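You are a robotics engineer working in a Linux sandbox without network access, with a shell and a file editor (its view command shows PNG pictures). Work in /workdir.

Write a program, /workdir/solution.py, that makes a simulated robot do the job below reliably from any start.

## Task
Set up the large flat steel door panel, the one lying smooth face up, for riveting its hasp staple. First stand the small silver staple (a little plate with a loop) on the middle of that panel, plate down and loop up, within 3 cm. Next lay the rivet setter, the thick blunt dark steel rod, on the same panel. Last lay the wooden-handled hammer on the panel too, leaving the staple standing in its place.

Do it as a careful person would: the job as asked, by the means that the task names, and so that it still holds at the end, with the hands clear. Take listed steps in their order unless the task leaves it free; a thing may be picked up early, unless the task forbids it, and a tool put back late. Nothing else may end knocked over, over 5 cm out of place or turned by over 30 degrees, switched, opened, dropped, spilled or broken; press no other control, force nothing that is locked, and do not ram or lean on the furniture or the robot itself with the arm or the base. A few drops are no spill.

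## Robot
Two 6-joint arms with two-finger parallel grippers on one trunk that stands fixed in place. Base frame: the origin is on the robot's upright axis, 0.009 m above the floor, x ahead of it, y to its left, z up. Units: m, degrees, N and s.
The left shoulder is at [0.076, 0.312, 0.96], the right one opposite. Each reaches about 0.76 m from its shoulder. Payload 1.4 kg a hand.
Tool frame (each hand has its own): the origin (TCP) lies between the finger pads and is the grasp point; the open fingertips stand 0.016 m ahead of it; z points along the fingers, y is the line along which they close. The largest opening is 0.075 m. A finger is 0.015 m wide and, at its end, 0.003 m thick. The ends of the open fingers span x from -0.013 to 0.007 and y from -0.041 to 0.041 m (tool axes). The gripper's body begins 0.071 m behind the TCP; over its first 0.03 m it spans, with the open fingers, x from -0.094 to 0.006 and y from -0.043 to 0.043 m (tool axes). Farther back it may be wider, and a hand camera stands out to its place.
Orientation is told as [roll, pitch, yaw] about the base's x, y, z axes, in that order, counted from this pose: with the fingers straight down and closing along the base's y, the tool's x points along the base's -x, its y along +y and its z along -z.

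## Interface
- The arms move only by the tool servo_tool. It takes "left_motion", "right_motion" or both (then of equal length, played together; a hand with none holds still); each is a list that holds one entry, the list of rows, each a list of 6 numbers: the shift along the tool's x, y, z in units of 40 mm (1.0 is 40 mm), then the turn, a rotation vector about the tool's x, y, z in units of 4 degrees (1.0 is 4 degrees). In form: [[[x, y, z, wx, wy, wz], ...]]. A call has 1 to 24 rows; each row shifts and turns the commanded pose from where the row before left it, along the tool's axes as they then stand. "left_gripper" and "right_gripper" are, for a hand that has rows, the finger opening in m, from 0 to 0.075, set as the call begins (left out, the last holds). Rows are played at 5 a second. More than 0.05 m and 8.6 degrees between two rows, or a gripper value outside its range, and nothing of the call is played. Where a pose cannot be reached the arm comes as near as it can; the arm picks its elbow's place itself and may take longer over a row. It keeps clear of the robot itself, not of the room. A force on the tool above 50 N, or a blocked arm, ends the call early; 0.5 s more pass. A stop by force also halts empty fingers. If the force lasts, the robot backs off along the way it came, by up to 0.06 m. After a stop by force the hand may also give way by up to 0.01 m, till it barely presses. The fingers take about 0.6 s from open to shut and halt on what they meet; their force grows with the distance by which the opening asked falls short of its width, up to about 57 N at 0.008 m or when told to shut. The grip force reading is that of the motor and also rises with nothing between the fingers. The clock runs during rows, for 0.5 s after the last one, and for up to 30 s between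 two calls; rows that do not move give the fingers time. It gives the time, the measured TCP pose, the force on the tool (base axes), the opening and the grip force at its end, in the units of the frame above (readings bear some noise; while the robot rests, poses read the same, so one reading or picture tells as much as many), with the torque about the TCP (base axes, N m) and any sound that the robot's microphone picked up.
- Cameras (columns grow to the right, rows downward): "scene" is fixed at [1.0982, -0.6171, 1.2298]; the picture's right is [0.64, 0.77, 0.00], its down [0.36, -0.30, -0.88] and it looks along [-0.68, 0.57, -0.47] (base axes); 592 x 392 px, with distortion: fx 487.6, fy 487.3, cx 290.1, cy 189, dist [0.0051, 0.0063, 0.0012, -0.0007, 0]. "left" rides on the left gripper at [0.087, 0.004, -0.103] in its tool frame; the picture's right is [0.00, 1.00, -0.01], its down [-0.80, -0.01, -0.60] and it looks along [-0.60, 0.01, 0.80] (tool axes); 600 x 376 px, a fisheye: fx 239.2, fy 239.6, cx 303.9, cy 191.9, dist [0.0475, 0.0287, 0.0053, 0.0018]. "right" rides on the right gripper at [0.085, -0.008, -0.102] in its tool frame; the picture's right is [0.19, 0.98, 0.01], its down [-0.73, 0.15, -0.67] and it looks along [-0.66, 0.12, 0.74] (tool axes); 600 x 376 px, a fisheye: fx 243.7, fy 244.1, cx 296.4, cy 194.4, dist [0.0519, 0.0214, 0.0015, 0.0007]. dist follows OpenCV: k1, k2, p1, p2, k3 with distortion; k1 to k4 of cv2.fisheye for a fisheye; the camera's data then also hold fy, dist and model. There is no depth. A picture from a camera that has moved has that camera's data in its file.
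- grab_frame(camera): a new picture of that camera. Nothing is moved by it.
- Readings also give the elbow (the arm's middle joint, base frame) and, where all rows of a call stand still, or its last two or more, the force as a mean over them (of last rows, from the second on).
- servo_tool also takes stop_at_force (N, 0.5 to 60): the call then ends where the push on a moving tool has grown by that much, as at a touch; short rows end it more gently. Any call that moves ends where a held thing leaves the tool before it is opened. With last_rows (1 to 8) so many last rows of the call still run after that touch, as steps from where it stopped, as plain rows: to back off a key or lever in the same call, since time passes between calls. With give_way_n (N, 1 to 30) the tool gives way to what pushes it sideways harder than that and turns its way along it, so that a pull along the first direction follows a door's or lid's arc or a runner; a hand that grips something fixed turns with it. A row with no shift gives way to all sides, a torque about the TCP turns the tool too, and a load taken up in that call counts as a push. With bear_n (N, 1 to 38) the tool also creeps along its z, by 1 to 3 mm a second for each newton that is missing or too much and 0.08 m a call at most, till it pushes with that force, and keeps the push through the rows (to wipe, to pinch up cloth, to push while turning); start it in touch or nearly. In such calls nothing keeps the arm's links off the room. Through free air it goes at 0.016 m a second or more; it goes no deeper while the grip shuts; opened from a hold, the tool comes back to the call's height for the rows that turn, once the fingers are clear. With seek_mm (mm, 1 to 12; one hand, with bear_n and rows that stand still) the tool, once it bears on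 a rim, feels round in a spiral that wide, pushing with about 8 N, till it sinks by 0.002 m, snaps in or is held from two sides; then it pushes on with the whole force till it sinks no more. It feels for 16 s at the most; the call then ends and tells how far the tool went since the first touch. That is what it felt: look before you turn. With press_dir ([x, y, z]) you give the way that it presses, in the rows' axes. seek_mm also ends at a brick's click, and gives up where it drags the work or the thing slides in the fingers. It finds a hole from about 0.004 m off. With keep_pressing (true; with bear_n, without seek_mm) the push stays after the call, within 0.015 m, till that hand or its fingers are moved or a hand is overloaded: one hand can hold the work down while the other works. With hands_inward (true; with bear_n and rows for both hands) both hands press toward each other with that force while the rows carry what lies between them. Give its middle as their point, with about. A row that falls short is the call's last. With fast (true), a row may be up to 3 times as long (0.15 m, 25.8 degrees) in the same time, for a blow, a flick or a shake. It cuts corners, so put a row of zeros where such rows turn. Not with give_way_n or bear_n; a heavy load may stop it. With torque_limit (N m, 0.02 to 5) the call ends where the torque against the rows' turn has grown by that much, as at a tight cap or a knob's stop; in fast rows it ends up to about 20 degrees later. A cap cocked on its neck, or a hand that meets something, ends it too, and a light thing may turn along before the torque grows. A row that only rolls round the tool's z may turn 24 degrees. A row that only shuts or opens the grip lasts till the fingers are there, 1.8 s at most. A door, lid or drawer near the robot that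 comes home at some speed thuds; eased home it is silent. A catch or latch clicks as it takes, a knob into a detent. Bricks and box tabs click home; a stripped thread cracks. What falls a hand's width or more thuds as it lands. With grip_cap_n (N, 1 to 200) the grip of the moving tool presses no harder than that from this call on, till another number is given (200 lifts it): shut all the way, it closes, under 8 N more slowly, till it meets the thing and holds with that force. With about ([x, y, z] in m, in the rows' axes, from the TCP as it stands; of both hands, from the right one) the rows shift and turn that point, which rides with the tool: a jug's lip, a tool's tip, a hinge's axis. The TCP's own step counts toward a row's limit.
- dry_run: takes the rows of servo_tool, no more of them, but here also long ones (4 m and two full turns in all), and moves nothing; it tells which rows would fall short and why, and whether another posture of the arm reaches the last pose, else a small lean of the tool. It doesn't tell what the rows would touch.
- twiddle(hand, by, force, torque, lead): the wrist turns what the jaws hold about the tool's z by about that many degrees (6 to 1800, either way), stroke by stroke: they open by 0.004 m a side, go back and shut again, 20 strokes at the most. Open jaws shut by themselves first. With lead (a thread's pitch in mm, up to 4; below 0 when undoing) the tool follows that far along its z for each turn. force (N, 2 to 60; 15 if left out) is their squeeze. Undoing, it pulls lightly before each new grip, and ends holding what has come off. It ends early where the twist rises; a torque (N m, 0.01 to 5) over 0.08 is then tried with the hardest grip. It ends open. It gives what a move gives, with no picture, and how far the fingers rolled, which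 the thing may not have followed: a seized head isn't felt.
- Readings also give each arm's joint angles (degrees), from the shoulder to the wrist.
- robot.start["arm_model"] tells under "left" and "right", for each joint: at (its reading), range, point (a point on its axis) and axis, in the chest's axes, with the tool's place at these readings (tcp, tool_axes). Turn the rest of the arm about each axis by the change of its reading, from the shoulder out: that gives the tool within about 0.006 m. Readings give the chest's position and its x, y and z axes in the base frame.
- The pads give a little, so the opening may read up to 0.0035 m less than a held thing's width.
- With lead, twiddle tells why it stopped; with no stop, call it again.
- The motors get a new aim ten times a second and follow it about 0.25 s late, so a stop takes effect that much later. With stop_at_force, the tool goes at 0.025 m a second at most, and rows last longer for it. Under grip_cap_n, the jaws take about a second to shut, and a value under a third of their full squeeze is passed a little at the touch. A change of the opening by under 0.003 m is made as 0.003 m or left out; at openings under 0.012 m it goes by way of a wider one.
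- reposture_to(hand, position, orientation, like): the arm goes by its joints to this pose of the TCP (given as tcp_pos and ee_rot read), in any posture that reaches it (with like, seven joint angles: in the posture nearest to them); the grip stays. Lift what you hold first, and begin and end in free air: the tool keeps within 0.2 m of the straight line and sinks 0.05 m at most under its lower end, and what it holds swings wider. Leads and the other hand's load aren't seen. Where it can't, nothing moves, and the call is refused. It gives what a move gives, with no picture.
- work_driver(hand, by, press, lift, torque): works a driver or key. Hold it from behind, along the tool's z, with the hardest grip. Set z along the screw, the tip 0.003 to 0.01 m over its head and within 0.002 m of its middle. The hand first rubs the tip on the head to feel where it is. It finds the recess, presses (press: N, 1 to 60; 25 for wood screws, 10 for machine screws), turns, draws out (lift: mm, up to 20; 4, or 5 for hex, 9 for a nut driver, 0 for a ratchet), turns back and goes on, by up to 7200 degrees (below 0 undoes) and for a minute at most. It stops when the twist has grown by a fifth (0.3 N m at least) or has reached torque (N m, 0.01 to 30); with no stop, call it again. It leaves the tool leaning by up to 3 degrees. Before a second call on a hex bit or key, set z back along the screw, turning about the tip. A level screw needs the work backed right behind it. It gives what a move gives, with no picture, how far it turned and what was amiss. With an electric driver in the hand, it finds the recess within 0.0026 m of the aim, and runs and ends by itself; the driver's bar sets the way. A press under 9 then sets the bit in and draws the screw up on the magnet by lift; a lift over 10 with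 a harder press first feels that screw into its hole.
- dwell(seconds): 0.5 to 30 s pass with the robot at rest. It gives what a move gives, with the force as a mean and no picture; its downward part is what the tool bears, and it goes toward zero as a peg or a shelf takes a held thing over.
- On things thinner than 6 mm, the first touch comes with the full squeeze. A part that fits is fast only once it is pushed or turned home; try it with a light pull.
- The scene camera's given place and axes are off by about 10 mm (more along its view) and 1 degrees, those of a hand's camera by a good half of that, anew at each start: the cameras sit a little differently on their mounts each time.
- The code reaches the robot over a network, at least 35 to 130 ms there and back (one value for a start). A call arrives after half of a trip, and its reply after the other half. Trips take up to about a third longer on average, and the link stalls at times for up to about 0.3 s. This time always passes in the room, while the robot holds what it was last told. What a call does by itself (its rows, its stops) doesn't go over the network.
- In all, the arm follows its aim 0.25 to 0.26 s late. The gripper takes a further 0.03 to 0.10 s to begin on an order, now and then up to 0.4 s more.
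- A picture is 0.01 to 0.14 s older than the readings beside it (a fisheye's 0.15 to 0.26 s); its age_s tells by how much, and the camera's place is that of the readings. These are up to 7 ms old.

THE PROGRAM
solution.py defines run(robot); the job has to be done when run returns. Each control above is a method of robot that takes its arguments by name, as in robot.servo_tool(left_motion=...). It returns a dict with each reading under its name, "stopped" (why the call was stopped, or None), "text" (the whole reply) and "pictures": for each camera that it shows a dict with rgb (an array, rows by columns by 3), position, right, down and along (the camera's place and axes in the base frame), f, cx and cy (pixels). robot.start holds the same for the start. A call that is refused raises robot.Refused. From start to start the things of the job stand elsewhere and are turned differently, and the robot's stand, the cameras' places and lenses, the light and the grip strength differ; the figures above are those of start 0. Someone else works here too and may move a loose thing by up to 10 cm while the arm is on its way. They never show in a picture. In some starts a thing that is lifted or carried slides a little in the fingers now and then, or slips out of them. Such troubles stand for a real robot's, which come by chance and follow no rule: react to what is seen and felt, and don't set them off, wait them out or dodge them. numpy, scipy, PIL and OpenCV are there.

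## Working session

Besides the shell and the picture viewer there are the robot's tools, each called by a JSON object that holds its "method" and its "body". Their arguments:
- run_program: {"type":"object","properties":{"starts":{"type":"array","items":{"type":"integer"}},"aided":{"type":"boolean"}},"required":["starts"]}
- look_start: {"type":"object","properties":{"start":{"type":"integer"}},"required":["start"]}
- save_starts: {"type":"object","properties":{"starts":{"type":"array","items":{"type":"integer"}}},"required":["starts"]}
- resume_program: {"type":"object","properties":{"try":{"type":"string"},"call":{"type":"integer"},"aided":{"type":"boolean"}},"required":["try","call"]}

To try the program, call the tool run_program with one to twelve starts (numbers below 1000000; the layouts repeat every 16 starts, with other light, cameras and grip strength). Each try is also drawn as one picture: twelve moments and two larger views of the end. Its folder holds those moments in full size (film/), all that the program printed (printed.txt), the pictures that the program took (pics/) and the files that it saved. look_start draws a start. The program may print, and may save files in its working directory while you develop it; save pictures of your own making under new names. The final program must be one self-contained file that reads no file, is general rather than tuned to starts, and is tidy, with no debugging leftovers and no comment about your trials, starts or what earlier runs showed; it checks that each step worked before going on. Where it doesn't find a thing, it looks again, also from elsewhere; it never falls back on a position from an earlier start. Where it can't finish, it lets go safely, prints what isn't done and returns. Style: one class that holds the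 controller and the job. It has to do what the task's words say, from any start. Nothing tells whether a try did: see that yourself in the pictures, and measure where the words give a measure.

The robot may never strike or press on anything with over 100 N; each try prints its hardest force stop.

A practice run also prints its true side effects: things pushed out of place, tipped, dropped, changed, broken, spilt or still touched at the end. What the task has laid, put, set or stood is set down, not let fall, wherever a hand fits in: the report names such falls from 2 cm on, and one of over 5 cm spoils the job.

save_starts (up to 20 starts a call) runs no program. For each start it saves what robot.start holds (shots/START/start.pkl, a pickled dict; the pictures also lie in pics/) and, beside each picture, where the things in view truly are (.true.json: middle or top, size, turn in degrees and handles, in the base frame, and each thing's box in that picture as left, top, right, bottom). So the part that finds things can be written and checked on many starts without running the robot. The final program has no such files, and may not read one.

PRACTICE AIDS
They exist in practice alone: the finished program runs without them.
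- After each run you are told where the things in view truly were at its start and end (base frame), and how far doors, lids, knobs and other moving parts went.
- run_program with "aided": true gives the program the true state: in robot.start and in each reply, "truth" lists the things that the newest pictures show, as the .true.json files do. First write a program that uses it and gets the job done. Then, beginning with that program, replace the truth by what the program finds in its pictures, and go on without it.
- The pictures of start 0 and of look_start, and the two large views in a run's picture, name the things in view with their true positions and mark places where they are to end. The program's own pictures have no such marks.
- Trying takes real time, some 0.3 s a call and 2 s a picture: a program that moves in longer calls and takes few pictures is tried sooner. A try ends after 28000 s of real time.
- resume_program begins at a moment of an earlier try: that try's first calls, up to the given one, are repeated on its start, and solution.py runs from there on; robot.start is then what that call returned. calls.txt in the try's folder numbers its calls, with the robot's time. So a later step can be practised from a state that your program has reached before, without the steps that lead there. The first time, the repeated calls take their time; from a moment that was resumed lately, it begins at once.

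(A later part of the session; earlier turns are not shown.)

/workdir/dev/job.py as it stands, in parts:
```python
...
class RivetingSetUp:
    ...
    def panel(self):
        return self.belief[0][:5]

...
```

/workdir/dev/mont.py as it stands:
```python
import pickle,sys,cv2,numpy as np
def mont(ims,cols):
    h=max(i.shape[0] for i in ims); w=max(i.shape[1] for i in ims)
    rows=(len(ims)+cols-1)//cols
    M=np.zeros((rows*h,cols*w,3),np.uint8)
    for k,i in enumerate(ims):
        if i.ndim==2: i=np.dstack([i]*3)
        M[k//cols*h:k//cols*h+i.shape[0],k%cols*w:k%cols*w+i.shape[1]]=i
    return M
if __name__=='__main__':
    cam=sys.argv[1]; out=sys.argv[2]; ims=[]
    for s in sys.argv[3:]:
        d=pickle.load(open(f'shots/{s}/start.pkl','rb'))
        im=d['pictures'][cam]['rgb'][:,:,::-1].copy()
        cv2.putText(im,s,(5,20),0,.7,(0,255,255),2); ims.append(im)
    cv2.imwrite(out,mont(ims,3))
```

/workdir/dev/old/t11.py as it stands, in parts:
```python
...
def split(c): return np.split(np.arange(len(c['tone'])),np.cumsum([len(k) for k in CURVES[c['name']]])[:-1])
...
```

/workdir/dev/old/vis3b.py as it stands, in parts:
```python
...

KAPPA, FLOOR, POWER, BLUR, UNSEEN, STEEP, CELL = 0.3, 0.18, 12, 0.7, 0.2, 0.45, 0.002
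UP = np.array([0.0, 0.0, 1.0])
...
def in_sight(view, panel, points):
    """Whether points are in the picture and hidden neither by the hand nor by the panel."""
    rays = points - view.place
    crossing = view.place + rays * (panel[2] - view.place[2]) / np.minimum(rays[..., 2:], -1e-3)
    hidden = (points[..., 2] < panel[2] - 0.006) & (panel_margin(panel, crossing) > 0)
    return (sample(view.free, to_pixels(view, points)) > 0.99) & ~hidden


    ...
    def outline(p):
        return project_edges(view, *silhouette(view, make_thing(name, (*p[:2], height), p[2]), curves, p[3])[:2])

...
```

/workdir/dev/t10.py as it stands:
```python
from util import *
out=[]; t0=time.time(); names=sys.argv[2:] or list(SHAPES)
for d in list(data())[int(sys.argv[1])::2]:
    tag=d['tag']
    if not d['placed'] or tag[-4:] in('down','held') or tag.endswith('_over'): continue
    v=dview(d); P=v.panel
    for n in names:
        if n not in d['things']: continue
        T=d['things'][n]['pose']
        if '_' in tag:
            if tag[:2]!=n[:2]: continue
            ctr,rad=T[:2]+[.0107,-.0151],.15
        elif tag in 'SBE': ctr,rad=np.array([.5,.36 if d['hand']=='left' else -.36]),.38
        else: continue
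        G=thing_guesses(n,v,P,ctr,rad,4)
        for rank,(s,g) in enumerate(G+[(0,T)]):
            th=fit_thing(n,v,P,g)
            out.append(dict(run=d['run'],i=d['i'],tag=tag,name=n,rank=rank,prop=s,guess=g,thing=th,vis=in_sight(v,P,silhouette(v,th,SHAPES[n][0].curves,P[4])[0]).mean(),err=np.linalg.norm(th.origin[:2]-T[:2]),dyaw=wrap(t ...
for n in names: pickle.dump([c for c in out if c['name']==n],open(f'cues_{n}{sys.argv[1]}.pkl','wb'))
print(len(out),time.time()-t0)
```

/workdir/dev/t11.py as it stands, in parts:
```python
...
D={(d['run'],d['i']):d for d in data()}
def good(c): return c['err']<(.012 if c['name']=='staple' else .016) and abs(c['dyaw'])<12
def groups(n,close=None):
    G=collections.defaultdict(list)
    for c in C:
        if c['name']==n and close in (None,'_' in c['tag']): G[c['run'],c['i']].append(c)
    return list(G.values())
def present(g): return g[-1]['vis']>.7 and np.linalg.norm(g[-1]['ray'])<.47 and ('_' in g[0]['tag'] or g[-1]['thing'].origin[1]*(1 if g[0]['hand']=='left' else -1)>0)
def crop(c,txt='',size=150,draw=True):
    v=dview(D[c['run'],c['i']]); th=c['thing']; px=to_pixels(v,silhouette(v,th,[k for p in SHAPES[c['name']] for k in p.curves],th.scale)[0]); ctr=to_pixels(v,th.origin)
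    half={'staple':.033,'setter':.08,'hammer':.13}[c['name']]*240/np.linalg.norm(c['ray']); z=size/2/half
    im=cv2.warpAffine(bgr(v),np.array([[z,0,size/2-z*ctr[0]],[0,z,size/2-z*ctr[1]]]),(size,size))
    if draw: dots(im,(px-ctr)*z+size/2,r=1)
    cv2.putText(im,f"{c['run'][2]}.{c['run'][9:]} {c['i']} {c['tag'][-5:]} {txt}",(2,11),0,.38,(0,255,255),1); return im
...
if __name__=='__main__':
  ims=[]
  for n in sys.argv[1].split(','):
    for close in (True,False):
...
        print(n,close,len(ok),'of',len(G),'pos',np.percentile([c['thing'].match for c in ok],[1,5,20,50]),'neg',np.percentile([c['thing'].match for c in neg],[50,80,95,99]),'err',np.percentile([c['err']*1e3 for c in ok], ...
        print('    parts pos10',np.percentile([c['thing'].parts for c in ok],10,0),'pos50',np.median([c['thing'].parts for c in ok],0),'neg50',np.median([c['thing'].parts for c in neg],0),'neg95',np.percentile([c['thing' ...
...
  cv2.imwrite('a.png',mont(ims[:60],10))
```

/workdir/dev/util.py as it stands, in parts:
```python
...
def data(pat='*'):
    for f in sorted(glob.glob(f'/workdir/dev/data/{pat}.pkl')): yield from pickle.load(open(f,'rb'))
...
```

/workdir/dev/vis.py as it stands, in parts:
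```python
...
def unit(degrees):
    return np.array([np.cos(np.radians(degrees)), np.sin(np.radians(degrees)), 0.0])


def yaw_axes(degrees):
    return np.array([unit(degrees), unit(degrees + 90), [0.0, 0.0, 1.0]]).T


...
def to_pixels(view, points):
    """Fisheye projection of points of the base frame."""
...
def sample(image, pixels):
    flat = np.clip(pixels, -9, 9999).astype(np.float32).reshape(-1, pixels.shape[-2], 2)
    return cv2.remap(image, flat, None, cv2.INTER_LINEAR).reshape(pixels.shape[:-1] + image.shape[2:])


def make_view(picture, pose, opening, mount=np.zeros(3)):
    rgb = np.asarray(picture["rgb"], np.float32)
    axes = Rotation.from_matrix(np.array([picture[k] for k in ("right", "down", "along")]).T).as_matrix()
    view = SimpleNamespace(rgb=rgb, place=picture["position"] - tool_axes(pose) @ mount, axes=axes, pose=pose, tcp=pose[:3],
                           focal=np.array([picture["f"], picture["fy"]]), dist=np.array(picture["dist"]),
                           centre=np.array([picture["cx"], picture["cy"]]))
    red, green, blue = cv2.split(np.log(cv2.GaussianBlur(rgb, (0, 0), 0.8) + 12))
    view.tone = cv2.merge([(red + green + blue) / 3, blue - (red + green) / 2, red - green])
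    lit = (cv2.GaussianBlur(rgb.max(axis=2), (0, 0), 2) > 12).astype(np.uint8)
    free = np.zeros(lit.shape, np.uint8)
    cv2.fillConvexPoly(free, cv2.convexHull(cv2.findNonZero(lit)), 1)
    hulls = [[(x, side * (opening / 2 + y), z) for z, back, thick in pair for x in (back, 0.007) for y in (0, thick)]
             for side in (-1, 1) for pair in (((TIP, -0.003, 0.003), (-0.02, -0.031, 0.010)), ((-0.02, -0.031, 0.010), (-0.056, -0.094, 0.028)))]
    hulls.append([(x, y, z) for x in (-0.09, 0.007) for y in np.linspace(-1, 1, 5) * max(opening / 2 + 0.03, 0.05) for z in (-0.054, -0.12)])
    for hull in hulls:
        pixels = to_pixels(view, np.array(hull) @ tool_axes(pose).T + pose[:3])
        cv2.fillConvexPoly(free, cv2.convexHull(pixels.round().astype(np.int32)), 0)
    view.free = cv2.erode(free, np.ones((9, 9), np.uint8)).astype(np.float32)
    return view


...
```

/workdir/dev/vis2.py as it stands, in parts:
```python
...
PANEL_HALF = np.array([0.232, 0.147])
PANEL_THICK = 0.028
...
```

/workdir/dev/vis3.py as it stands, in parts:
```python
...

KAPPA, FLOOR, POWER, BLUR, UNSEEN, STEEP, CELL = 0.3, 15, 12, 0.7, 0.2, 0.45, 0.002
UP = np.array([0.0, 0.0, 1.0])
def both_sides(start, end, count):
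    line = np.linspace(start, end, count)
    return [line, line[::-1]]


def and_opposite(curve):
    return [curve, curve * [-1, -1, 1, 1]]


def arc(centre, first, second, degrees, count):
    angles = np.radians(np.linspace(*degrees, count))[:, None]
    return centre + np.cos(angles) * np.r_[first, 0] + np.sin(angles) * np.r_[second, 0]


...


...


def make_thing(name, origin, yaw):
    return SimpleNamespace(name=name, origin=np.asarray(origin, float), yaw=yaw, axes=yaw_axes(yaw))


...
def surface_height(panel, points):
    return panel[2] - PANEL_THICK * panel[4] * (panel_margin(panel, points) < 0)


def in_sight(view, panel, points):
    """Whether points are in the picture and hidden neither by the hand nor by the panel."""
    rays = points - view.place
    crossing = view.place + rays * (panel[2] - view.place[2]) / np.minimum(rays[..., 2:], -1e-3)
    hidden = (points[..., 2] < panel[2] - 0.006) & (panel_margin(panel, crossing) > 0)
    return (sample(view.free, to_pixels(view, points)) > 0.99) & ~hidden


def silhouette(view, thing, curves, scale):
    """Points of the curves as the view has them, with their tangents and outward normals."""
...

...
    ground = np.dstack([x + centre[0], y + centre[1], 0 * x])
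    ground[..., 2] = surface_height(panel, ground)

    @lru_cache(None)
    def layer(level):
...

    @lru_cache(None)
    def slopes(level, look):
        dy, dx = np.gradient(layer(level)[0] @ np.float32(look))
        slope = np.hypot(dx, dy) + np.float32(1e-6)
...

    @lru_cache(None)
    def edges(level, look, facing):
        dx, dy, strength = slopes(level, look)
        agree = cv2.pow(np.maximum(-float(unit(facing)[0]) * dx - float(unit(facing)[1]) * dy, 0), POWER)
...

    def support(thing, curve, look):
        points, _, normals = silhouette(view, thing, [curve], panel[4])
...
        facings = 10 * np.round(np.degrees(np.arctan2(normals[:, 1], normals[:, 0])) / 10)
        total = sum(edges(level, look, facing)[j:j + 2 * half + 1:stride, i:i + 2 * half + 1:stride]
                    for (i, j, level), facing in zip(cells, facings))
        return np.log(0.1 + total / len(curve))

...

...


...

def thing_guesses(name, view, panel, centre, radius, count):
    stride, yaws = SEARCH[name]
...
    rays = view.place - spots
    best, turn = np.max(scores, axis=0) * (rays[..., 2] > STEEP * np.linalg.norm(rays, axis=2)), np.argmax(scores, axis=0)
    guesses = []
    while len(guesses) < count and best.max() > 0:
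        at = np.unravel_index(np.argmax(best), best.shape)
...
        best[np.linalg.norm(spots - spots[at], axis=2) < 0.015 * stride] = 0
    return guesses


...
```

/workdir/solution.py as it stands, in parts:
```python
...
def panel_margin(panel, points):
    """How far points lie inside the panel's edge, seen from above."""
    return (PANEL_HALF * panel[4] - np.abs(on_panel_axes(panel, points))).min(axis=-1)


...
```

View /workdir/dev/a.png

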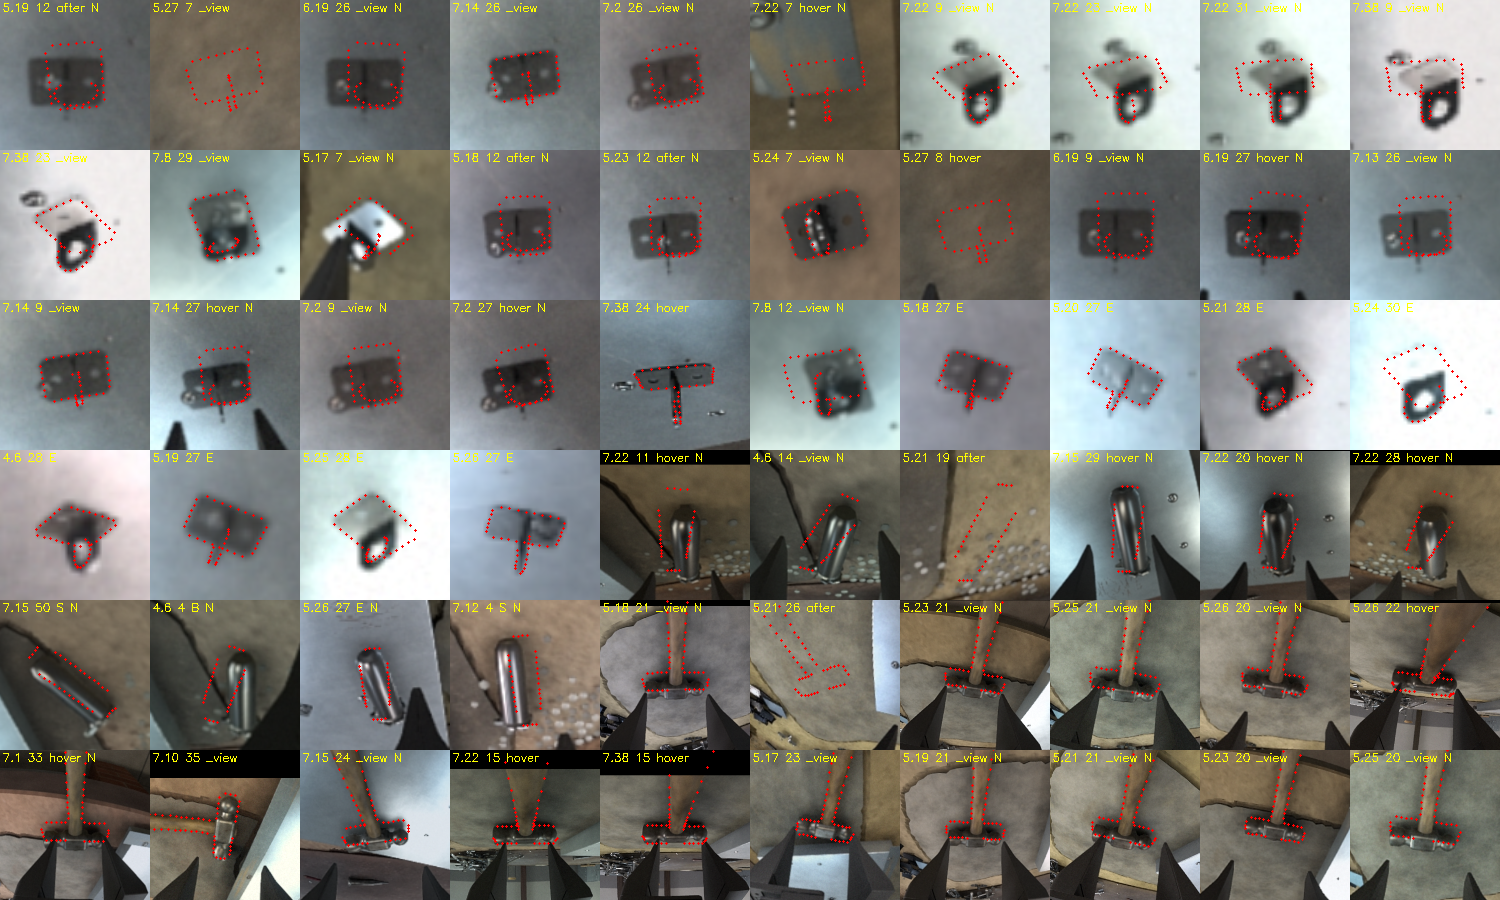

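```bash
cd /workdir/dev && cp vis3.py old/vis3b.py && python - <<'E'
s=open('vis3.py').read()
a=s.index("def part("); b=s.index("def make_thing")
s=s[:a]+'''def part(curves, *looks):
    """A part of a thing. Its curves (x, y, z and radius of the rounding, in mm) run counter-clockwise from above;
    each look is a way in which its tone may differ from the ground's: light, blue, red, light without glints."""
    return SimpleNamespace(curves=[c / 1000 for c in curves], looks=looks)


PLATE_SIDES = (and_opposite(np.linspace((10.5, 9.9, 1, 0), (-10.5, 9.9, 1, 0), 8))
               + and_opposite(np.linspace((13.6, -7, 1, 0), (13.6, 7, 1, 0), 6)))
MIRROR = (-7, 7, -7, 0), (7, 7, -7, 0), (0, 12, -12, 0)
PLATE = part(PLATE_SIDES, *MIRROR)
HOLES = part(and_opposite(arc((8.3, 0, 1, 0), (1.8, 0, 0), (0, -1.8, 0), (0, 315), 8)), *MIRROR)
LOOP = part([np.linspace((0, 6.8, 4, 0.7), (0, 6.8, 13, 0.7), 5), arc((0, 0, 12.3, 0.7), (0, 6.8, 0), (0, 0, 6.8), (20, 160), 8),
             np.linspace((0, -6.8, 13, 0.7), (0, -6.8, 4, 0.7), 5), arc((0, 0, 12.3, 0.7), (0, 4.4, 0), (0, 0, -4.4), (20, 335), 8)],
            (-6, 0, 0, 0))
SHANK = part(both_sides((-29, 0, 13.5, 11.6), (29, 0, 13.5, 11.6), 14) + and_opposite(np.linspace((33, -6, 13.5, 11), (33, 6, 13.5, 11), 5)),
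             (0, 6, -6, -2), (0, 2, -2, -7))
STREAKS = part(both_sides((-27, 0, 13.5, 8), (27, 0, 13.5, 8), 12), (5, 0, 0, -5))
HEAD = part(both_sides((0, -40, 14, 12.8), (0, 40, 14, 12.8), 16)
            + and_opposite(np.linspace((6, 34, 14, 12), (-6, 34, 14, 12), 5)), (0, 3, -3, -9))
HANDLE = part(both_sides((-70, 0, 13, 9.4), (-20, 0, 14, 8.6), 10) + both_sides((-150, 0, 11, 11.5), (-80, 0, 12, 9.8), 8)
              + [np.linspace((-13.5, -6, 22, 0), (-13.5, 6, 22, 0), 5)], (0, -8, 8, 0), (0, -5, 5, -3), (5, -5, 5, 0))
SHAPES = {"staple": (PLATE, LOOP, HOLES), "setter": (SHANK, STREAKS), "hammer": (HEAD, HANDLE)}
# Steps of the search for each thing: in cells, and in turn.
SEARCH = {"staple": (1, np.arange(0, 180, 10)), "setter": (2, np.arange(0, 180, 7.5)), "hammer": (2, np.arange(0, 360, 4))}


'''+s[b:]
a=s.index("def thing_guesses")
s=s[:a]+'''def match_parts(parts, view, panel, centre, radius, cell, stride, yaws):
    """How well the picture's edges bear out each part, for each yaw and for each spot of a grid round the centre."""
    size = max(np.linalg.norm(c, axis=1).max() for piece in parts for c in piece.curves) * panel[4]
    half, rim = int(radius / cell), int((size + 0.012) / cell)
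    y, x = np.mgrid[-half - rim:half + rim + 1, -half - rim:half + rim + 1] * cell
    ground = np.dstack([x + centre[0], y + centre[1], 0 * x])
    ground[..., 2] = surface_height(panel, ground)

    @lru_cache(None)
    def layer(level):
        points = ground + level * cell * UP
        tone = cv2.GaussianBlur(sample(view.tone, to_pixels(view, points)), (0, 0), BLUR)
        matt = cv2.morphologyEx(tone[..., 0], cv2.MORPH_OPEN, cv2.getStructuringElement(cv2.MORPH_ELLIPSE, (int(0.01 / cell) * 2 + 1,) * 2))
        return np.dstack([tone, matt]), in_sight(view, panel, points)

    @lru_cache(None)
    def slopes(level, look):
        dy, dx = np.gradient(layer(level)[0] @ np.float32(look))
        slope = np.hypot(dx, dy) + np.float32(1e-6)
        return dx / slope, dy / slope, slope ** 2 / (slope ** 2 + FLOOR * cell + KAPPA * cv2.blur(slope, (7, 7)) ** 2)

    @lru_cache(None)
    def edges(level, look, facing):
        dx, dy, strength = slopes(level, look)
        agree = cv2.pow(np.maximum(-float(unit(facing)[0]) * dx - float(unit(facing)[1]) * dy, 0), POWER)
        slack = np.ones((int((0.0008 + 0.0014 * (size > 0.03)) / cell) * 2 + 1,) * 2)
        return np.where(layer(level)[1], cv2.dilate(agree * strength, slack), np.float32(UNSEEN))

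    def support(thing, curve, look):
        points, _, normals = silhouette(view, thing, [curve], panel[4])
        cells = np.round((points - thing.origin) / cell).astype(int) + [rim, rim, 0]
        facings = 10 * np.round(np.degrees(np.arctan2(normals[:, 1], normals[:, 0])) / 10)
        total = sum(edges(level, look, facing)[j:j + 2 * half + 1:stride, i:i + 2 * half + 1:stride]
                    for (i, j, level), facing in zip(cells, facings))
        return np.log(0.1 + total / len(curve))

    def score(piece, yaw):
        origin = ground[half + rim, half + rim]
        thing = make_thing("", origin, yaw + 180 * (piece is LOOP and unit(yaw) @ (view.place - origin) < 0))
        return np.exp(np.max([np.mean([support(thing, c, look) for c in piece.curves], axis=0) for look in piece.looks], axis=0)) - 0.1

    return np.array([[score(piece, yaw) for yaw in yaws] for piece in parts]), ground[rim:-rim:stride, rim:-rim:stride]


def likeness(name, scores):
    if name == "staple":
        return np.maximum(scores[0], 0.7 * scores[1] + 0.4 * scores[0]) * 0.8 + (0.3 * scores[2] if len(scores) > 2 else 0)
    return np.sqrt(np.abs(scores[0] * scores[1])) if name == "hammer" else np.abs(scores[0]) ** 0.7 * np.abs(scores[1]) ** 0.3


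def thing_guesses(name, view, panel, centre, radius, count):
    stride, yaws = SEARCH[name]
    scores, spots = match_parts(SHAPES[name][:2], view, panel, centre, radius, CELL, stride, yaws)
    scores = likeness(name, scores)
    rays = view.place - spots
    best, turn = np.max(scores, axis=0) * (rays[..., 2] > STEEP * np.linalg.norm(rays, axis=2)), np.argmax(scores, axis=0)
    guesses = []
    while len(guesses) < count and best.max() > 0:
        at = np.unravel_index(np.argmax(best), best.shape)
        guesses.append((best[at], np.r_[spots[at][:2], yaws[turn[at]]]))
        best[np.linalg.norm(spots - spots[at], axis=2) < 0.015 * stride] = 0
    return guesses


def fit_thing(name, view, panel, guess):
    cell, yaws = (0.0007, np.arange(0, 180, 7.5)) if name == "staple" else (0.0012, guess[2] + SEARCH[name][1][1] * np.linspace(-1.5, 1.5, 9))
    scores, spots = match_parts(SHAPES[name], view, panel, guess, 0.009, cell, 1, yaws)
    total = likeness(name, scores)
    at = np.unravel_index(np.argmax(total), total.shape)
    thing = make_thing(name, spots[at[1:]], yaws[at[0]])
    thing.scale, thing.match, thing.parts = panel[4], total[at], scores[(slice(None), *at)]
    return thing
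'''
s=s.replace("= 0.3, 0.18, 12","= 0.3, 15, 12")
open('vis3.py','w').write(s)
s=open('t11.py').read()
s=s[:s.index("if __name__")]+'''STALE={('005_start27',7),('005_start27',8),('005_start21',19),('005_start21',26),('007_start22',7),('005_start24',7),('005_start17',7)}
if __name__=='__main__':
  ims=[]
  for n in sys.argv[1].split(','):
    for close in (True,False):
        A=[g for g in groups(n,close) if (g[0]['run'],g[0]['i']) not in STALE]; G=[g for g in A if present(g)]
        top=[max(g[:-1],key=lambda c:c['thing'].match) for g in G]; ok=[c for c in top if good(c)]
        neg=sorted([max([c for c in g[:-1] if c['err']>.03],key=lambda c:c['thing'].match) for g in A],key=lambda c:-c['thing'].match)
        print(n,close,len(ok),'of',len(G),'pos',np.percentile([c['thing'].match for c in ok],[1,5,20,50]),'neg',np.percentile([c['thing'].match for c in neg],[50,80,95,99]),'err',np.percentile([c['err']*1e3 for c in ok],[50,95]).round(1))
        print('    parts pos10',np.percentile([c['thing'].parts for c in ok],10,0),'pos50',np.median([c['thing'].parts for c in ok],0),'neg50',np.median([c['thing'].parts for c in neg],0),'neg95',np.percentile([c['thing'].parts for c in neg],95,0))
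        for g,c in zip(G,top):
            if not good(c): ims+=[crop(c,'%.2f'%c['thing'].match),crop(g[-1],'T%.2f'%g[-1]['thing'].match)]
        ims+=[crop(c,'n%.2f'%c['thing'].match) for c in neg[:4]]
  cv2.imwrite('a.png',mont(ims[:60],10))
'''
open('t11.py','w').write(s)
E
sed -i 's/ctr,rad,10)/ctr,rad,4)/' t10.py
export OMP_NUM_THREADS=1; timeout 575 python t10.py 0 staple setter & timeout 575 python t10.py 1 staple setter; wait; rm cues_hammer*; python t11.py staple,setter 2>&1 | tail -8
```

```text
1315 194.44590616226196
1355 199.040593624115
staple True 147 of 149 pos [0.559 0.622 0.816 0.889] neg [0.428 0.488 0.541 0.574] err [3.6 8.8]
    parts pos10 [0.567 0.082 0.432] pos50 [0.816 0.363 0.791] neg50 [0.311 0.2   0.2  ] neg95 [0.547 0.749 0.37 ]
staple False 46 of 49 pos [0.505 0.556 0.611 0.725] neg [0.521 0.576 0.639 0.664] err [3.6 8.3]
    parts pos10 [0.562 0.053 0.248] pos50 [0.719 0.342 0.517] neg50 [0.557 0.1   0.2  ] neg95 [0.689 0.758 0.472]
setter True 140 of 148 pos [0.484 0.516 0.606 0.734] neg [0.367 0.44  0.536 0.568] err [ 4.2 11.7]
    parts pos10 [0.527 0.445] pos50 [0.719 0.842] neg50 [0.371 0.363] neg95 [0.498 0.719]
setter False 54 of 54 pos [0.439 0.48  0.553 0.679] neg [0.421 0.464 0.519 0.593] err [5.1 8.8]
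    parts pos10 [0.495 0.374] pos50 [0.645 0.806] neg50 [0.415 0.429] neg95 [0.571 0.771]
```

View /workdir/dev/a.png

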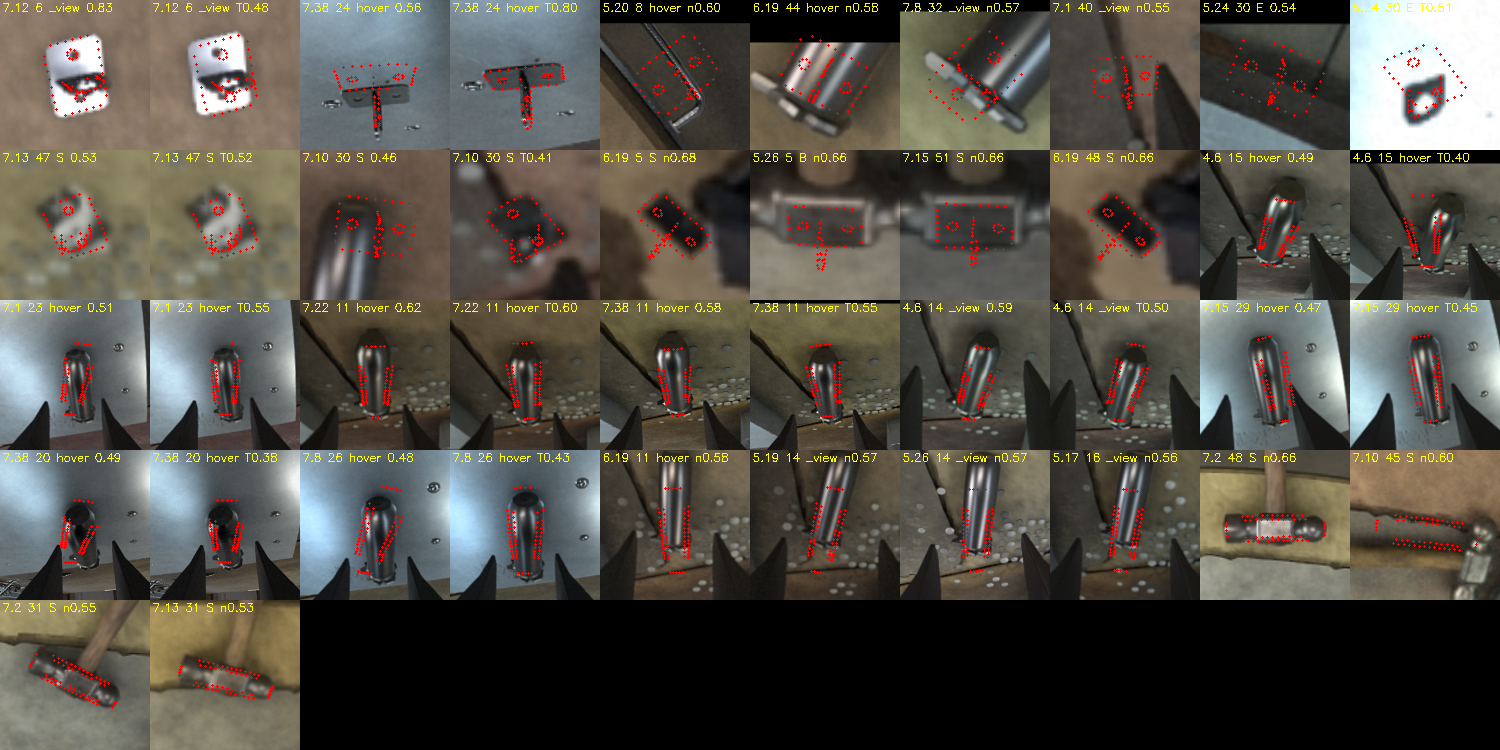

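```bash
cd /workdir/dev && export OMP_NUM_THREADS=1; timeout 575 python t10.py 0 hammer & timeout 575 python t10.py 1 hammer; wait; cp a.png b.png; python t11.py hammer 2>&1 | tail -8; mv a.png c.png; cp b.png a.png
```

```text
670 369.96598172187805
hammer True 53 of 61 pos [0.402 0.438 0.5   0.553] neg [0.359 0.405 0.442 0.45 ] err [ 3.3 10.5]
    parts pos10 [0.359 0.424] pos50 [0.527 0.67 ] neg50 [0.288 0.445] neg95 [0.482 0.704]
hammer False 19 of 20 pos [0.459 0.464 0.528 0.577] neg [0.357 0.378 0.432 0.446] err [2.5 8.4]
    parts pos10 [0.434 0.482] pos50 [0.524 0.683] neg50 [0.299 0.435] neg95 [0.488 0.613]
```

View /workdir/dev/c.png

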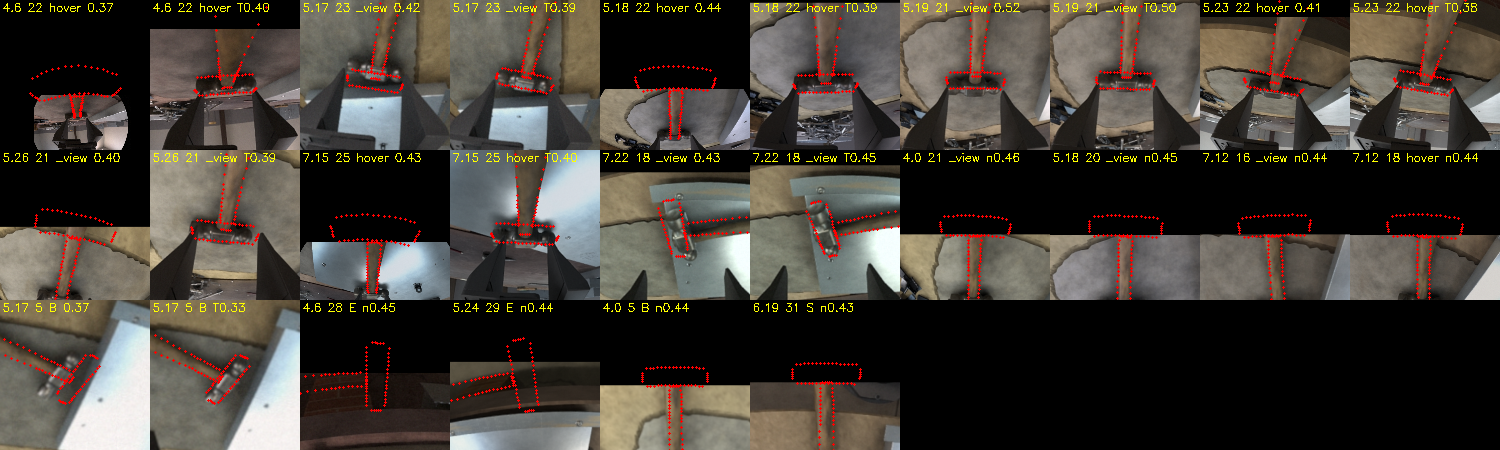

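```bash
cd /workdir/dev && cp vis3.py old/vis3c.py && sed -i 's/view.free = cv2.erode(free, np.ones((9, 9), np.uint8))/view.free = cv2.erode(free, np.ones((9, 9), np.uint8), borderValue=0)/' vis.py && cat > vis3.py <<'E'
from functools import lru_cache
from vis2 import *

UP = np.array([0.0, 0.0, 1.0])
KAPPA, FLOOR, POWER, BLUR, UNSEEN, STEEP = 0.3, 15, 12, 0.7, 0.2, 0.4


def line(start, end, count, rounding=0.0, flat=0.0):
    """An edge of a thing, in mm: its points, the radius of its rounding and half the height of its upright face."""
    return np.c_[np.linspace(start, end, count), np.broadcast_to(rounding, count), np.full(count, flat)] / 1000


def arc(centre, first, second, degrees, rounding=0.0):
    points = [centre + unit(angle)[:2] @ [first, second] for angle in np.linspace(*degrees, 8)]
    return np.c_[points, np.full(8, rounding), np.zeros(8)] / 1000


def both_sides(*curves):
    return [side for curve in curves for side in (curve, curve[::-1])]


def both_ends(*curves):
    return [end for curve in curves for end in (curve, curve * [-1, -1, 1, 1, 1])]


# A part is a set of edges, counter-clockwise from above, and the ways in which its tone may differ from what
# lies round it, as weights of light, blue, red and light without glints.
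MIRROR = (-7, 7, -7, 0), (7, 7, -7, 0), (0, 12, -12, 0)
GLINT = ((5, 0, 0, -5),)
PLATE = both_ends(line((10.5, 9.9, 1), (-10.5, 9.9, 1), 8), line((13.6, -7, 1), (13.6, 7, 1), 6)), MIRROR
HOLES = both_ends(arc((8.3, 0, 1), (1.8, 0, 0), (0, -1.8, 0), (0, 315))), MIRROR
LOOP = [line((0, 6.8, 4), (0, 6.8, 13), 5, 0.7), arc((0, 0, 12.3), (0, 6.8, 0), (0, 0, 6.8), (20, 160), 0.7),
        line((0, -6.8, 13), (0, -6.8, 4), 5, 0.7), arc((0, 0, 12.3), (0, 4.4, 0), (0, 0, -4.4), (20, 335), 0.7)], ((-6, 0, 0, 0),)
SHANK = (both_ends(line((29, 0, 13.5), (-29, 0, 13.5), 14, 11.6), line((38, -6, 13.5), (38, 6, 13.5), 5, 5, 7)),
         ((0, 6, -6, -2), (0, 2, -2, -7)))
STREAKS = both_sides(line((27, 0, 13.5), (-27, 0, 13.5), 12, 8)), GLINT
HEAD = both_ends(line((4, -40, 14), (4, 40, 14), 16, 9, 5), line((6, 37, 14), (-6, 37, 14), 5, 9, 3)), ((0, 3, -3, -9),)
CHEEK = both_ends(line((9.5, -13, 26), (9.5, 13, 26), 8), line((7, 16.5, 26), (-7, 16.5, 26), 5)), GLINT
HANDLE = (both_sides(line((-70, 0, 13), (-20, 0, 14), 10, 9), line((-150, 0, 11), (-80, 0, 12), 8, np.linspace(11.5, 9.8, 8)))
          + [line((-13.5, -6, 22), (-13.5, 6, 22), 5)], ((0, -8, 8, 0), (0, -5, 5, -3), (5, -5, 5, 0)))
PARTS = {"staple": (PLATE, LOOP, HOLES), "setter": (SHANK, STREAKS), "hammer": (HEAD, HANDLE, CHEEK)}
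YAWS = {"staple": np.arange(0, 180, 10), "setter": np.arange(0, 180, 7.5), "hammer": np.arange(0, 360, 4)}


def make_thing(name, origin, yaw, likeness=0.0):
    return SimpleNamespace(name=name, origin=np.asarray(origin, float), yaw=yaw, axes=yaw_axes(yaw), likeness=likeness)


def on_panel_axes(panel, points):
    return ((points - panel[:3]) @ yaw_axes(panel[3]))[..., :2]


def panel_margin(panel, points):
    """How far points lie inside the panel's edge, seen from above."""
    return (PANEL_HALF * panel[4] - np.abs(on_panel_axes(panel, points))).min(axis=-1)


def surface_height(panel, points):
    return panel[2] - PANEL_THICK * panel[4] * (panel_margin(panel, points) < 0)


def in_sight(view, panel, points):
    """Whether points are in the picture and hidden neither by the hand nor by the panel."""
    rays = points - view.place
    crossing = view.place + rays * (panel[2] - view.place[2]) / np.minimum(rays[..., 2:], -1e-3)
    hidden = (points[..., 2] < panel[2] - 0.006) & (panel_margin(panel, crossing) > 0)
    return (sample(view.free, to_pixels(view, points)) > 0.99) & ~hidden


def silhouette(curve, axes, eye):
    """Points and outward normals of an edge as they are seen from the eye, all told from the thing's origin."""
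    points = curve[:, :3] @ axes.T
    normals = np.cross(points - eye, np.gradient(points, axis=0))
    normals /= np.linalg.norm(normals, axis=1, keepdims=True)
    return points + curve[:, 3:4] * normals + curve[:, 4:] * np.tanh(5 * normals[:, 2:]) * UP, normals


def edge_probes(curve, yaw, eye, cell):
    """Where an edge shows in maps seen from above: columns of the cell's x and y, the map's level and the edge's facing."""
    points, normals = silhouette(curve, yaw_axes(yaw), eye)
    levels = np.round(points[:, 2:] / LEVEL)
    points = eye + (points - eye) * (levels * LEVEL - eye[2]) / (points[:, 2:] - eye[2])
    facings = 10 * np.round(np.degrees(np.arctan2(normals[:, 1], normals[:, 0])) / 10)
    return np.c_[np.round(points[:, :2] / cell), levels, facings].astype(int)


LEVEL = 0.015


def match_parts(parts, view, panel, centre, radius, yaws, cell, slack, stride=1):
    """How well the picture's edges bear out each part, for each yaw and each spot of a grid round the centre."""
    origin = np.r_[centre[:2], 0]
    eye = view.place - origin - surface_height(panel, origin) * UP
    probes = [[[edge_probes(curve * panel[4], yaw + 180 * (part is LOOP and unit(yaw) @ eye < 0), eye, cell)
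                for curve in part[0]] for yaw in yaws] for part in parts]
    cells = np.vstack([curve[:, :2] for part in probes for turn in part for curve in turn] + [[0, 0]])
    (left, low), (right, high), half = cells.min(axis=0), cells.max(axis=0), int(radius / cell)
    y, x = np.mgrid[low - half:high + half + 1, left - half:right + half + 1] * cell
    ground = origin + np.dstack([x, y, 0 * x])
    ground[..., 2] = surface_height(panel, ground)

    def window(image, i, j):
        return image[j - low:j - low + 2 * half + 1:stride, i - left:i - left + 2 * half + 1:stride]

    @lru_cache(None)
    def layer(level):
        points = ground + level * LEVEL * UP
        tone = cv2.GaussianBlur(sample(view.tone, to_pixels(view, points)), (0, 0), BLUR)
        disc = cv2.getStructuringElement(cv2.MORPH_ELLIPSE, (int(0.01 / cell) * 2 + 1,) * 2)
        return np.dstack([tone, cv2.morphologyEx(tone[..., 0], cv2.MORPH_OPEN, disc)]), in_sight(view, panel, points)

    @lru_cache(None)
    def slopes(level, look):
        dy, dx = np.gradient(layer(level)[0] @ np.float32(look))
        slope = np.hypot(dx, dy) + np.float32(1e-6)
        return dx / slope, dy / slope, slope ** 2 / (slope ** 2 + FLOOR * cell + KAPPA * cv2.blur(slope, (7, 7)) ** 2)

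    @lru_cache(200)
    def edges(level, look, facing):
        dx, dy, strength = slopes(level, look)
        agree = np.maximum(cv2.addWeighted(dx, -unit(facing)[0], dy, -unit(facing)[1], 0), 0.1)
        response = cv2.dilate(cv2.pow(agree, POWER) * strength, np.ones((2 * slack + 1,) * 2))
        return np.where(layer(level)[1], response, np.float32(UNSEEN))

    def support(curves, look):
        shares = [sum(window(edges(level, look, facing), i, j) for i, j, level, facing in curve.tolist()) / len(curve) for curve in curves]
        return np.prod(np.add(shares, 0.1), axis=0) ** (1 / len(curves)) - 0.1

    scores = [[np.max([support(curves, look) for look in part[1]], axis=0) for curves in turns] for part, turns in zip(parts, probes)]
    return np.maximum(scores, 0), window(ground, 0, 0)


def likeness(name, scores):
    if name == "staple":
        return 0.8 * np.maximum(scores[0], 0.4 * scores[0] + 0.7 * scores[1]) + 0.3 * scores[2:].sum(axis=0)
    return scores[0] ** 0.7 * scores[1] ** 0.3 if name == "setter" else (scores[0] * scores[1]) ** 0.4 * scores[2] ** 0.2


def thing_guesses(name, view, panel, centre, radius, count):
    large = name != "staple"
    scores, spots = match_parts(PARTS[name][:2 + large], view, panel, centre, radius, YAWS[name], 0.002, large, 1 + large)
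    scores, rays = likeness(name, scores), view.place - spots
    best = scores.max(axis=0) * (rays[..., 2] > STEEP * np.linalg.norm(rays, axis=2)) * in_sight(view, panel, spots + 0.01 * UP)
    guesses = []
    while len(guesses) < count and best.max() > 0:
        row, column = np.unravel_index(np.argmax(best), best.shape)
        guesses.append(make_thing(name, spots[row, column], YAWS[name][np.argmax(scores[:, row, column])], best[row, column]))
        best[np.linalg.norm(spots - spots[row, column], axis=2) < 0.02] = 0
    return guesses


def fit_thing(guess, view, panel, radius=0.009):
    if guess.name == "staple":
        yaws, cell, slack = np.arange(0, 180, 7.5), 0.0007, 1
    else:
        yaws, cell, slack = guess.yaw + YAWS[guess.name][1] * np.linspace(-1.5, 1.5, 9), 0.0012, 1
    scores, spots = match_parts(PARTS[guess.name], view, panel, guess.origin, radius, yaws, cell, slack)
    total = likeness(guess.name, scores)
    at = np.unravel_index(np.argmax(total), total.shape)
    thing = make_thing(guess.name, spots[at[1:]], yaws[at[0]], total[at])
    thing.parts = scores[(slice(None), *at)]  # DEV
    return thing
E
python - <<'E'
s=open('t10.py').read()
s=s.replace("for rank,(s,g) in enumerate(G+[(0,T)]):\n            th=fit_thing(n,v,P,g)","for rank,g in enumerate(G+[make_thing(n,(*T[:2],0),T[2])]):\n            th=fit_thing(g,v,P); s=g.likeness")
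s=s.replace("silhouette(v,th,SHAPES[n][0].curves,P[4])[0]","outline(v,th,P,1)").replace("SHAPES","PARTS")
open('t10.py','w').write(s)
s=open('t11.py').read()
s=s.replace("silhouette(v,th,[k for p in SHAPES[c['name']] for k in p.curves],th.scale)[0]","outline(v,th,v.panel)").replace(".match",".likeness").replace("[c for c in g[:-1] if c['err']>.03],key=lambda c:c['thing'].likeness) for g in A]","[c for c in g[:-1] if c['err']>.03],key=lambda c:c['thing'].likeness) for g in A if any(c['err']>.03 for c in g)]")
open('t11.py','w').write(s)
open('util.py','a').write('''def outline(v,th,P,n=9): return np.vstack([silhouette(c*P[4],th.axes,v.place-th.origin)[0] for p in PARTS[th.name][:n] for c in p[0]])+th.origin
''')
E
rm -f cues_*; export OMP_NUM_THREADS=1; timeout 570 python t10.py 0 & timeout 570 python t10.py 1; wait; python t11.py staple,setter,hammer 2>&1 | tail -12
```

```text
1981 207.05725860595703
staple True 71 of 71 pos [0.619 0.725 0.819 0.894] neg [0.423 0.466 0.528 0.57 ] err [4.  9.4]
    parts pos10 [0.687 0.098 0.517] pos50 [0.824 0.365 0.793] neg50 [0.315 0.137 0.209] neg95 [0.517 0.747 0.381]
staple False 23 of 25 pos [0.555 0.567 0.596 0.747] neg [0.519 0.593 0.651 0.67 ] err [3.5 6.8]
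    parts pos10 [0.595 0.067 0.216] pos50 [0.727 0.364 0.548] neg50 [0.538 0.076 0.177] neg95 [0.711 0.774 0.501]
setter True 68 of 71 pos [0.486 0.52  0.621 0.713] neg [0.337 0.393 0.462 0.495] err [ 4.  11.1]
    parts pos10 [0.537 0.467] pos50 [0.69  0.837] neg50 [0.351 0.327] neg95 [0.43  0.693]
setter False 29 of 29 pos [0.443 0.456 0.532 0.668] neg [0.377 0.422 0.469 0.507] err [ 4.8 10.6]
    parts pos10 [0.485 0.313] pos50 [0.63  0.756] neg50 [0.398 0.332] neg95 [0.54  0.587]
hammer True 60 of 63 pos [0.343 0.392 0.437 0.521] neg [0.278 0.306 0.345 0.376] err [ 4.6 11.5]
    parts pos10 [0.287 0.418 0.294] pos50 [0.508 0.65  0.472] neg50 [0.296 0.261 0.238] neg95 [0.412 0.456 0.406]
hammer False 19 of 20 pos [0.418 0.439 0.468 0.521] neg [0.284 0.307 0.347 0.362] err [ 4.8 10. ]
    parts pos10 [0.42  0.481 0.297] pos50 [0.523 0.636 0.418] neg50 [0.364 0.247 0.231] neg95 [0.575 0.538 0.407]
```

```bash
cd /workdir/dev && sed -i 's|points = eye + (points - eye) \* (levels \* LEVEL - eye\[2\]) / (points\[:, 2:\] - eye\[2\])|points = points + (eye - points) * (levels * LEVEL - points[:, 2:]) / np.maximum(eye[2] - points[:, 2:], 0.02)|' vis3.py && ls cues_* && export OMP_NUM_THREADS=1; (timeout 500 python t10.py 0 & timeout 500 python t10.py 1; wait); python t11.py staple,setter,hammer 2>&1 | grep -v parts; cat > t15.py <<'E'
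from t11 import *
ims=[]
for n in ('setter','hammer'):
    G=[g for g in groups(n,True) if present(g) and (g[0]['run'],g[0]['i']) not in STALE]
    top=[max(g[:-1],key=lambda c:c['thing'].likeness) for g in G]
    for kind in ('view','hover'):
        E=np.array([np.r_[((c['thing'].origin-np.r_[D[c['run'],c['i']]['things'][n]['pose'][:2],0])@yaw_axes(np.degrees(np.arctan2(c['ray'][1],c['ray'][0]))))[:2]*1e3,c['dyaw']] for c in top if kind in c['tag']])
        print(n,kind,np.percentile(E,[3,16,50,84,97],0).T.round(1).tolist())
    ims+=[crop(c,'%.2f'%c['thing'].likeness,180) for c in sorted(top,key=lambda c:-c['err']-abs(c['dyaw'])*.0007)[:16]]
cv2.imwrite('a.png',mont(ims,8))
E
python t15.py
```

```text
cues_hammer1.pkl
cues_setter1.pkl
cues_staple1.pkl
staple True 71 of 71 pos [0.619 0.725 0.819 0.894] neg [0.423 0.466 0.528 0.57 ] err [4.  9.4]
staple False 23 of 25 pos [0.555 0.567 0.596 0.747] neg [0.519 0.593 0.651 0.67 ] err [3.5 6.8]
setter True 68 of 71 pos [0.486 0.52  0.621 0.713] neg [0.337 0.393 0.462 0.495] err [ 4.  11.1]
setter False 29 of 29 pos [0.443 0.456 0.532 0.668] neg [0.377 0.422 0.469 0.507] err [ 4.8 10.6]
hammer True 60 of 63 pos [0.343 0.392 0.437 0.521] neg [0.278 0.306 0.345 0.376] err [ 4.6 11.5]
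hammer False 19 of 20 pos [0.418 0.439 0.468 0.521] neg [0.284 0.307 0.347 0.362] err [ 4.8 10. ]
setter view [[-4.2, -2.6, 0.8, 4.9, 8.2], [-3.6, -1.9, 1.6, 5.3, 7.7], [-4.3, -2.3, -0.3, 3.9, 6.4]]
setter hover [[-6.0, -0.6, 1.6, 8.6, 18.5], [-4.4, -0.2, 1.5, 3.4, 10.9], [-10.4, -2.3, 0.0, 2.5, 5.2]]
hammer view [[-10.1, -7.0, -2.2, 0.7, 2.4], [-7.2, -4.0, -1.7, 0.5, 1.9], [-2.0, -1.4, 0.0, 1.0, 2.3]]
hammer hover [[-43.7, -20.3, -4.8, -2.3, 3.8], [-11.5, -7.7, -3.8, 2.5, 13.3], [-5.8, -2.0, 0.0, 2.1, 4.7]]
```

View /workdir/dev/a.png

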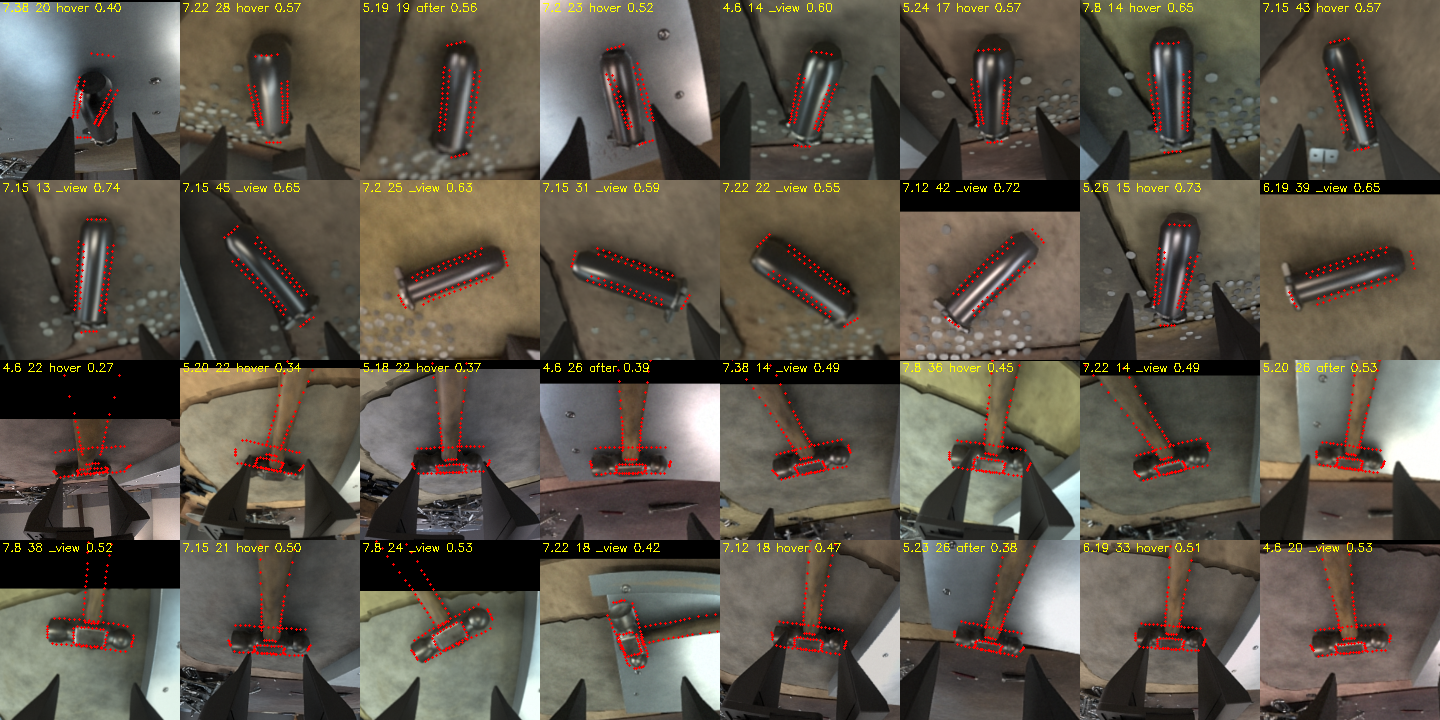

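```bash
cd /workdir/dev && export OMP_NUM_THREADS=1; free -m | head -2; python - <<'E'
from util import *
for k,d in enumerate(data()):
    if d['placed'] and not (d['tag'][-4:] in('down','held') or d['tag'].endswith('_over')):
        h=d['placed'][0][2]-d['placed'][2][2]
        if h<.04: print(k%2,d['run'],d['i'],d['tag'],round(h,3))
E
sed 's/^        G=thing_guesses/        print(d["run"],d["i"],n,round(time.time()-t0),file=open("prog.txt","w"))\n        G=thing_guesses/' t10.py > t10b.py; timeout 300 python t10b.py 0; echo rc $?; cat prog.txt
```

```text
               total        used        free      shared  buff/cache   available
Mem:            3983         388        2942          13         873        3595
1 004_start6 22 ha_hover 0.03
0 005_start26 22 ha_hover 0.033
2010 200.12404561042786
rc 0
007_start8 47 hammer 198
```

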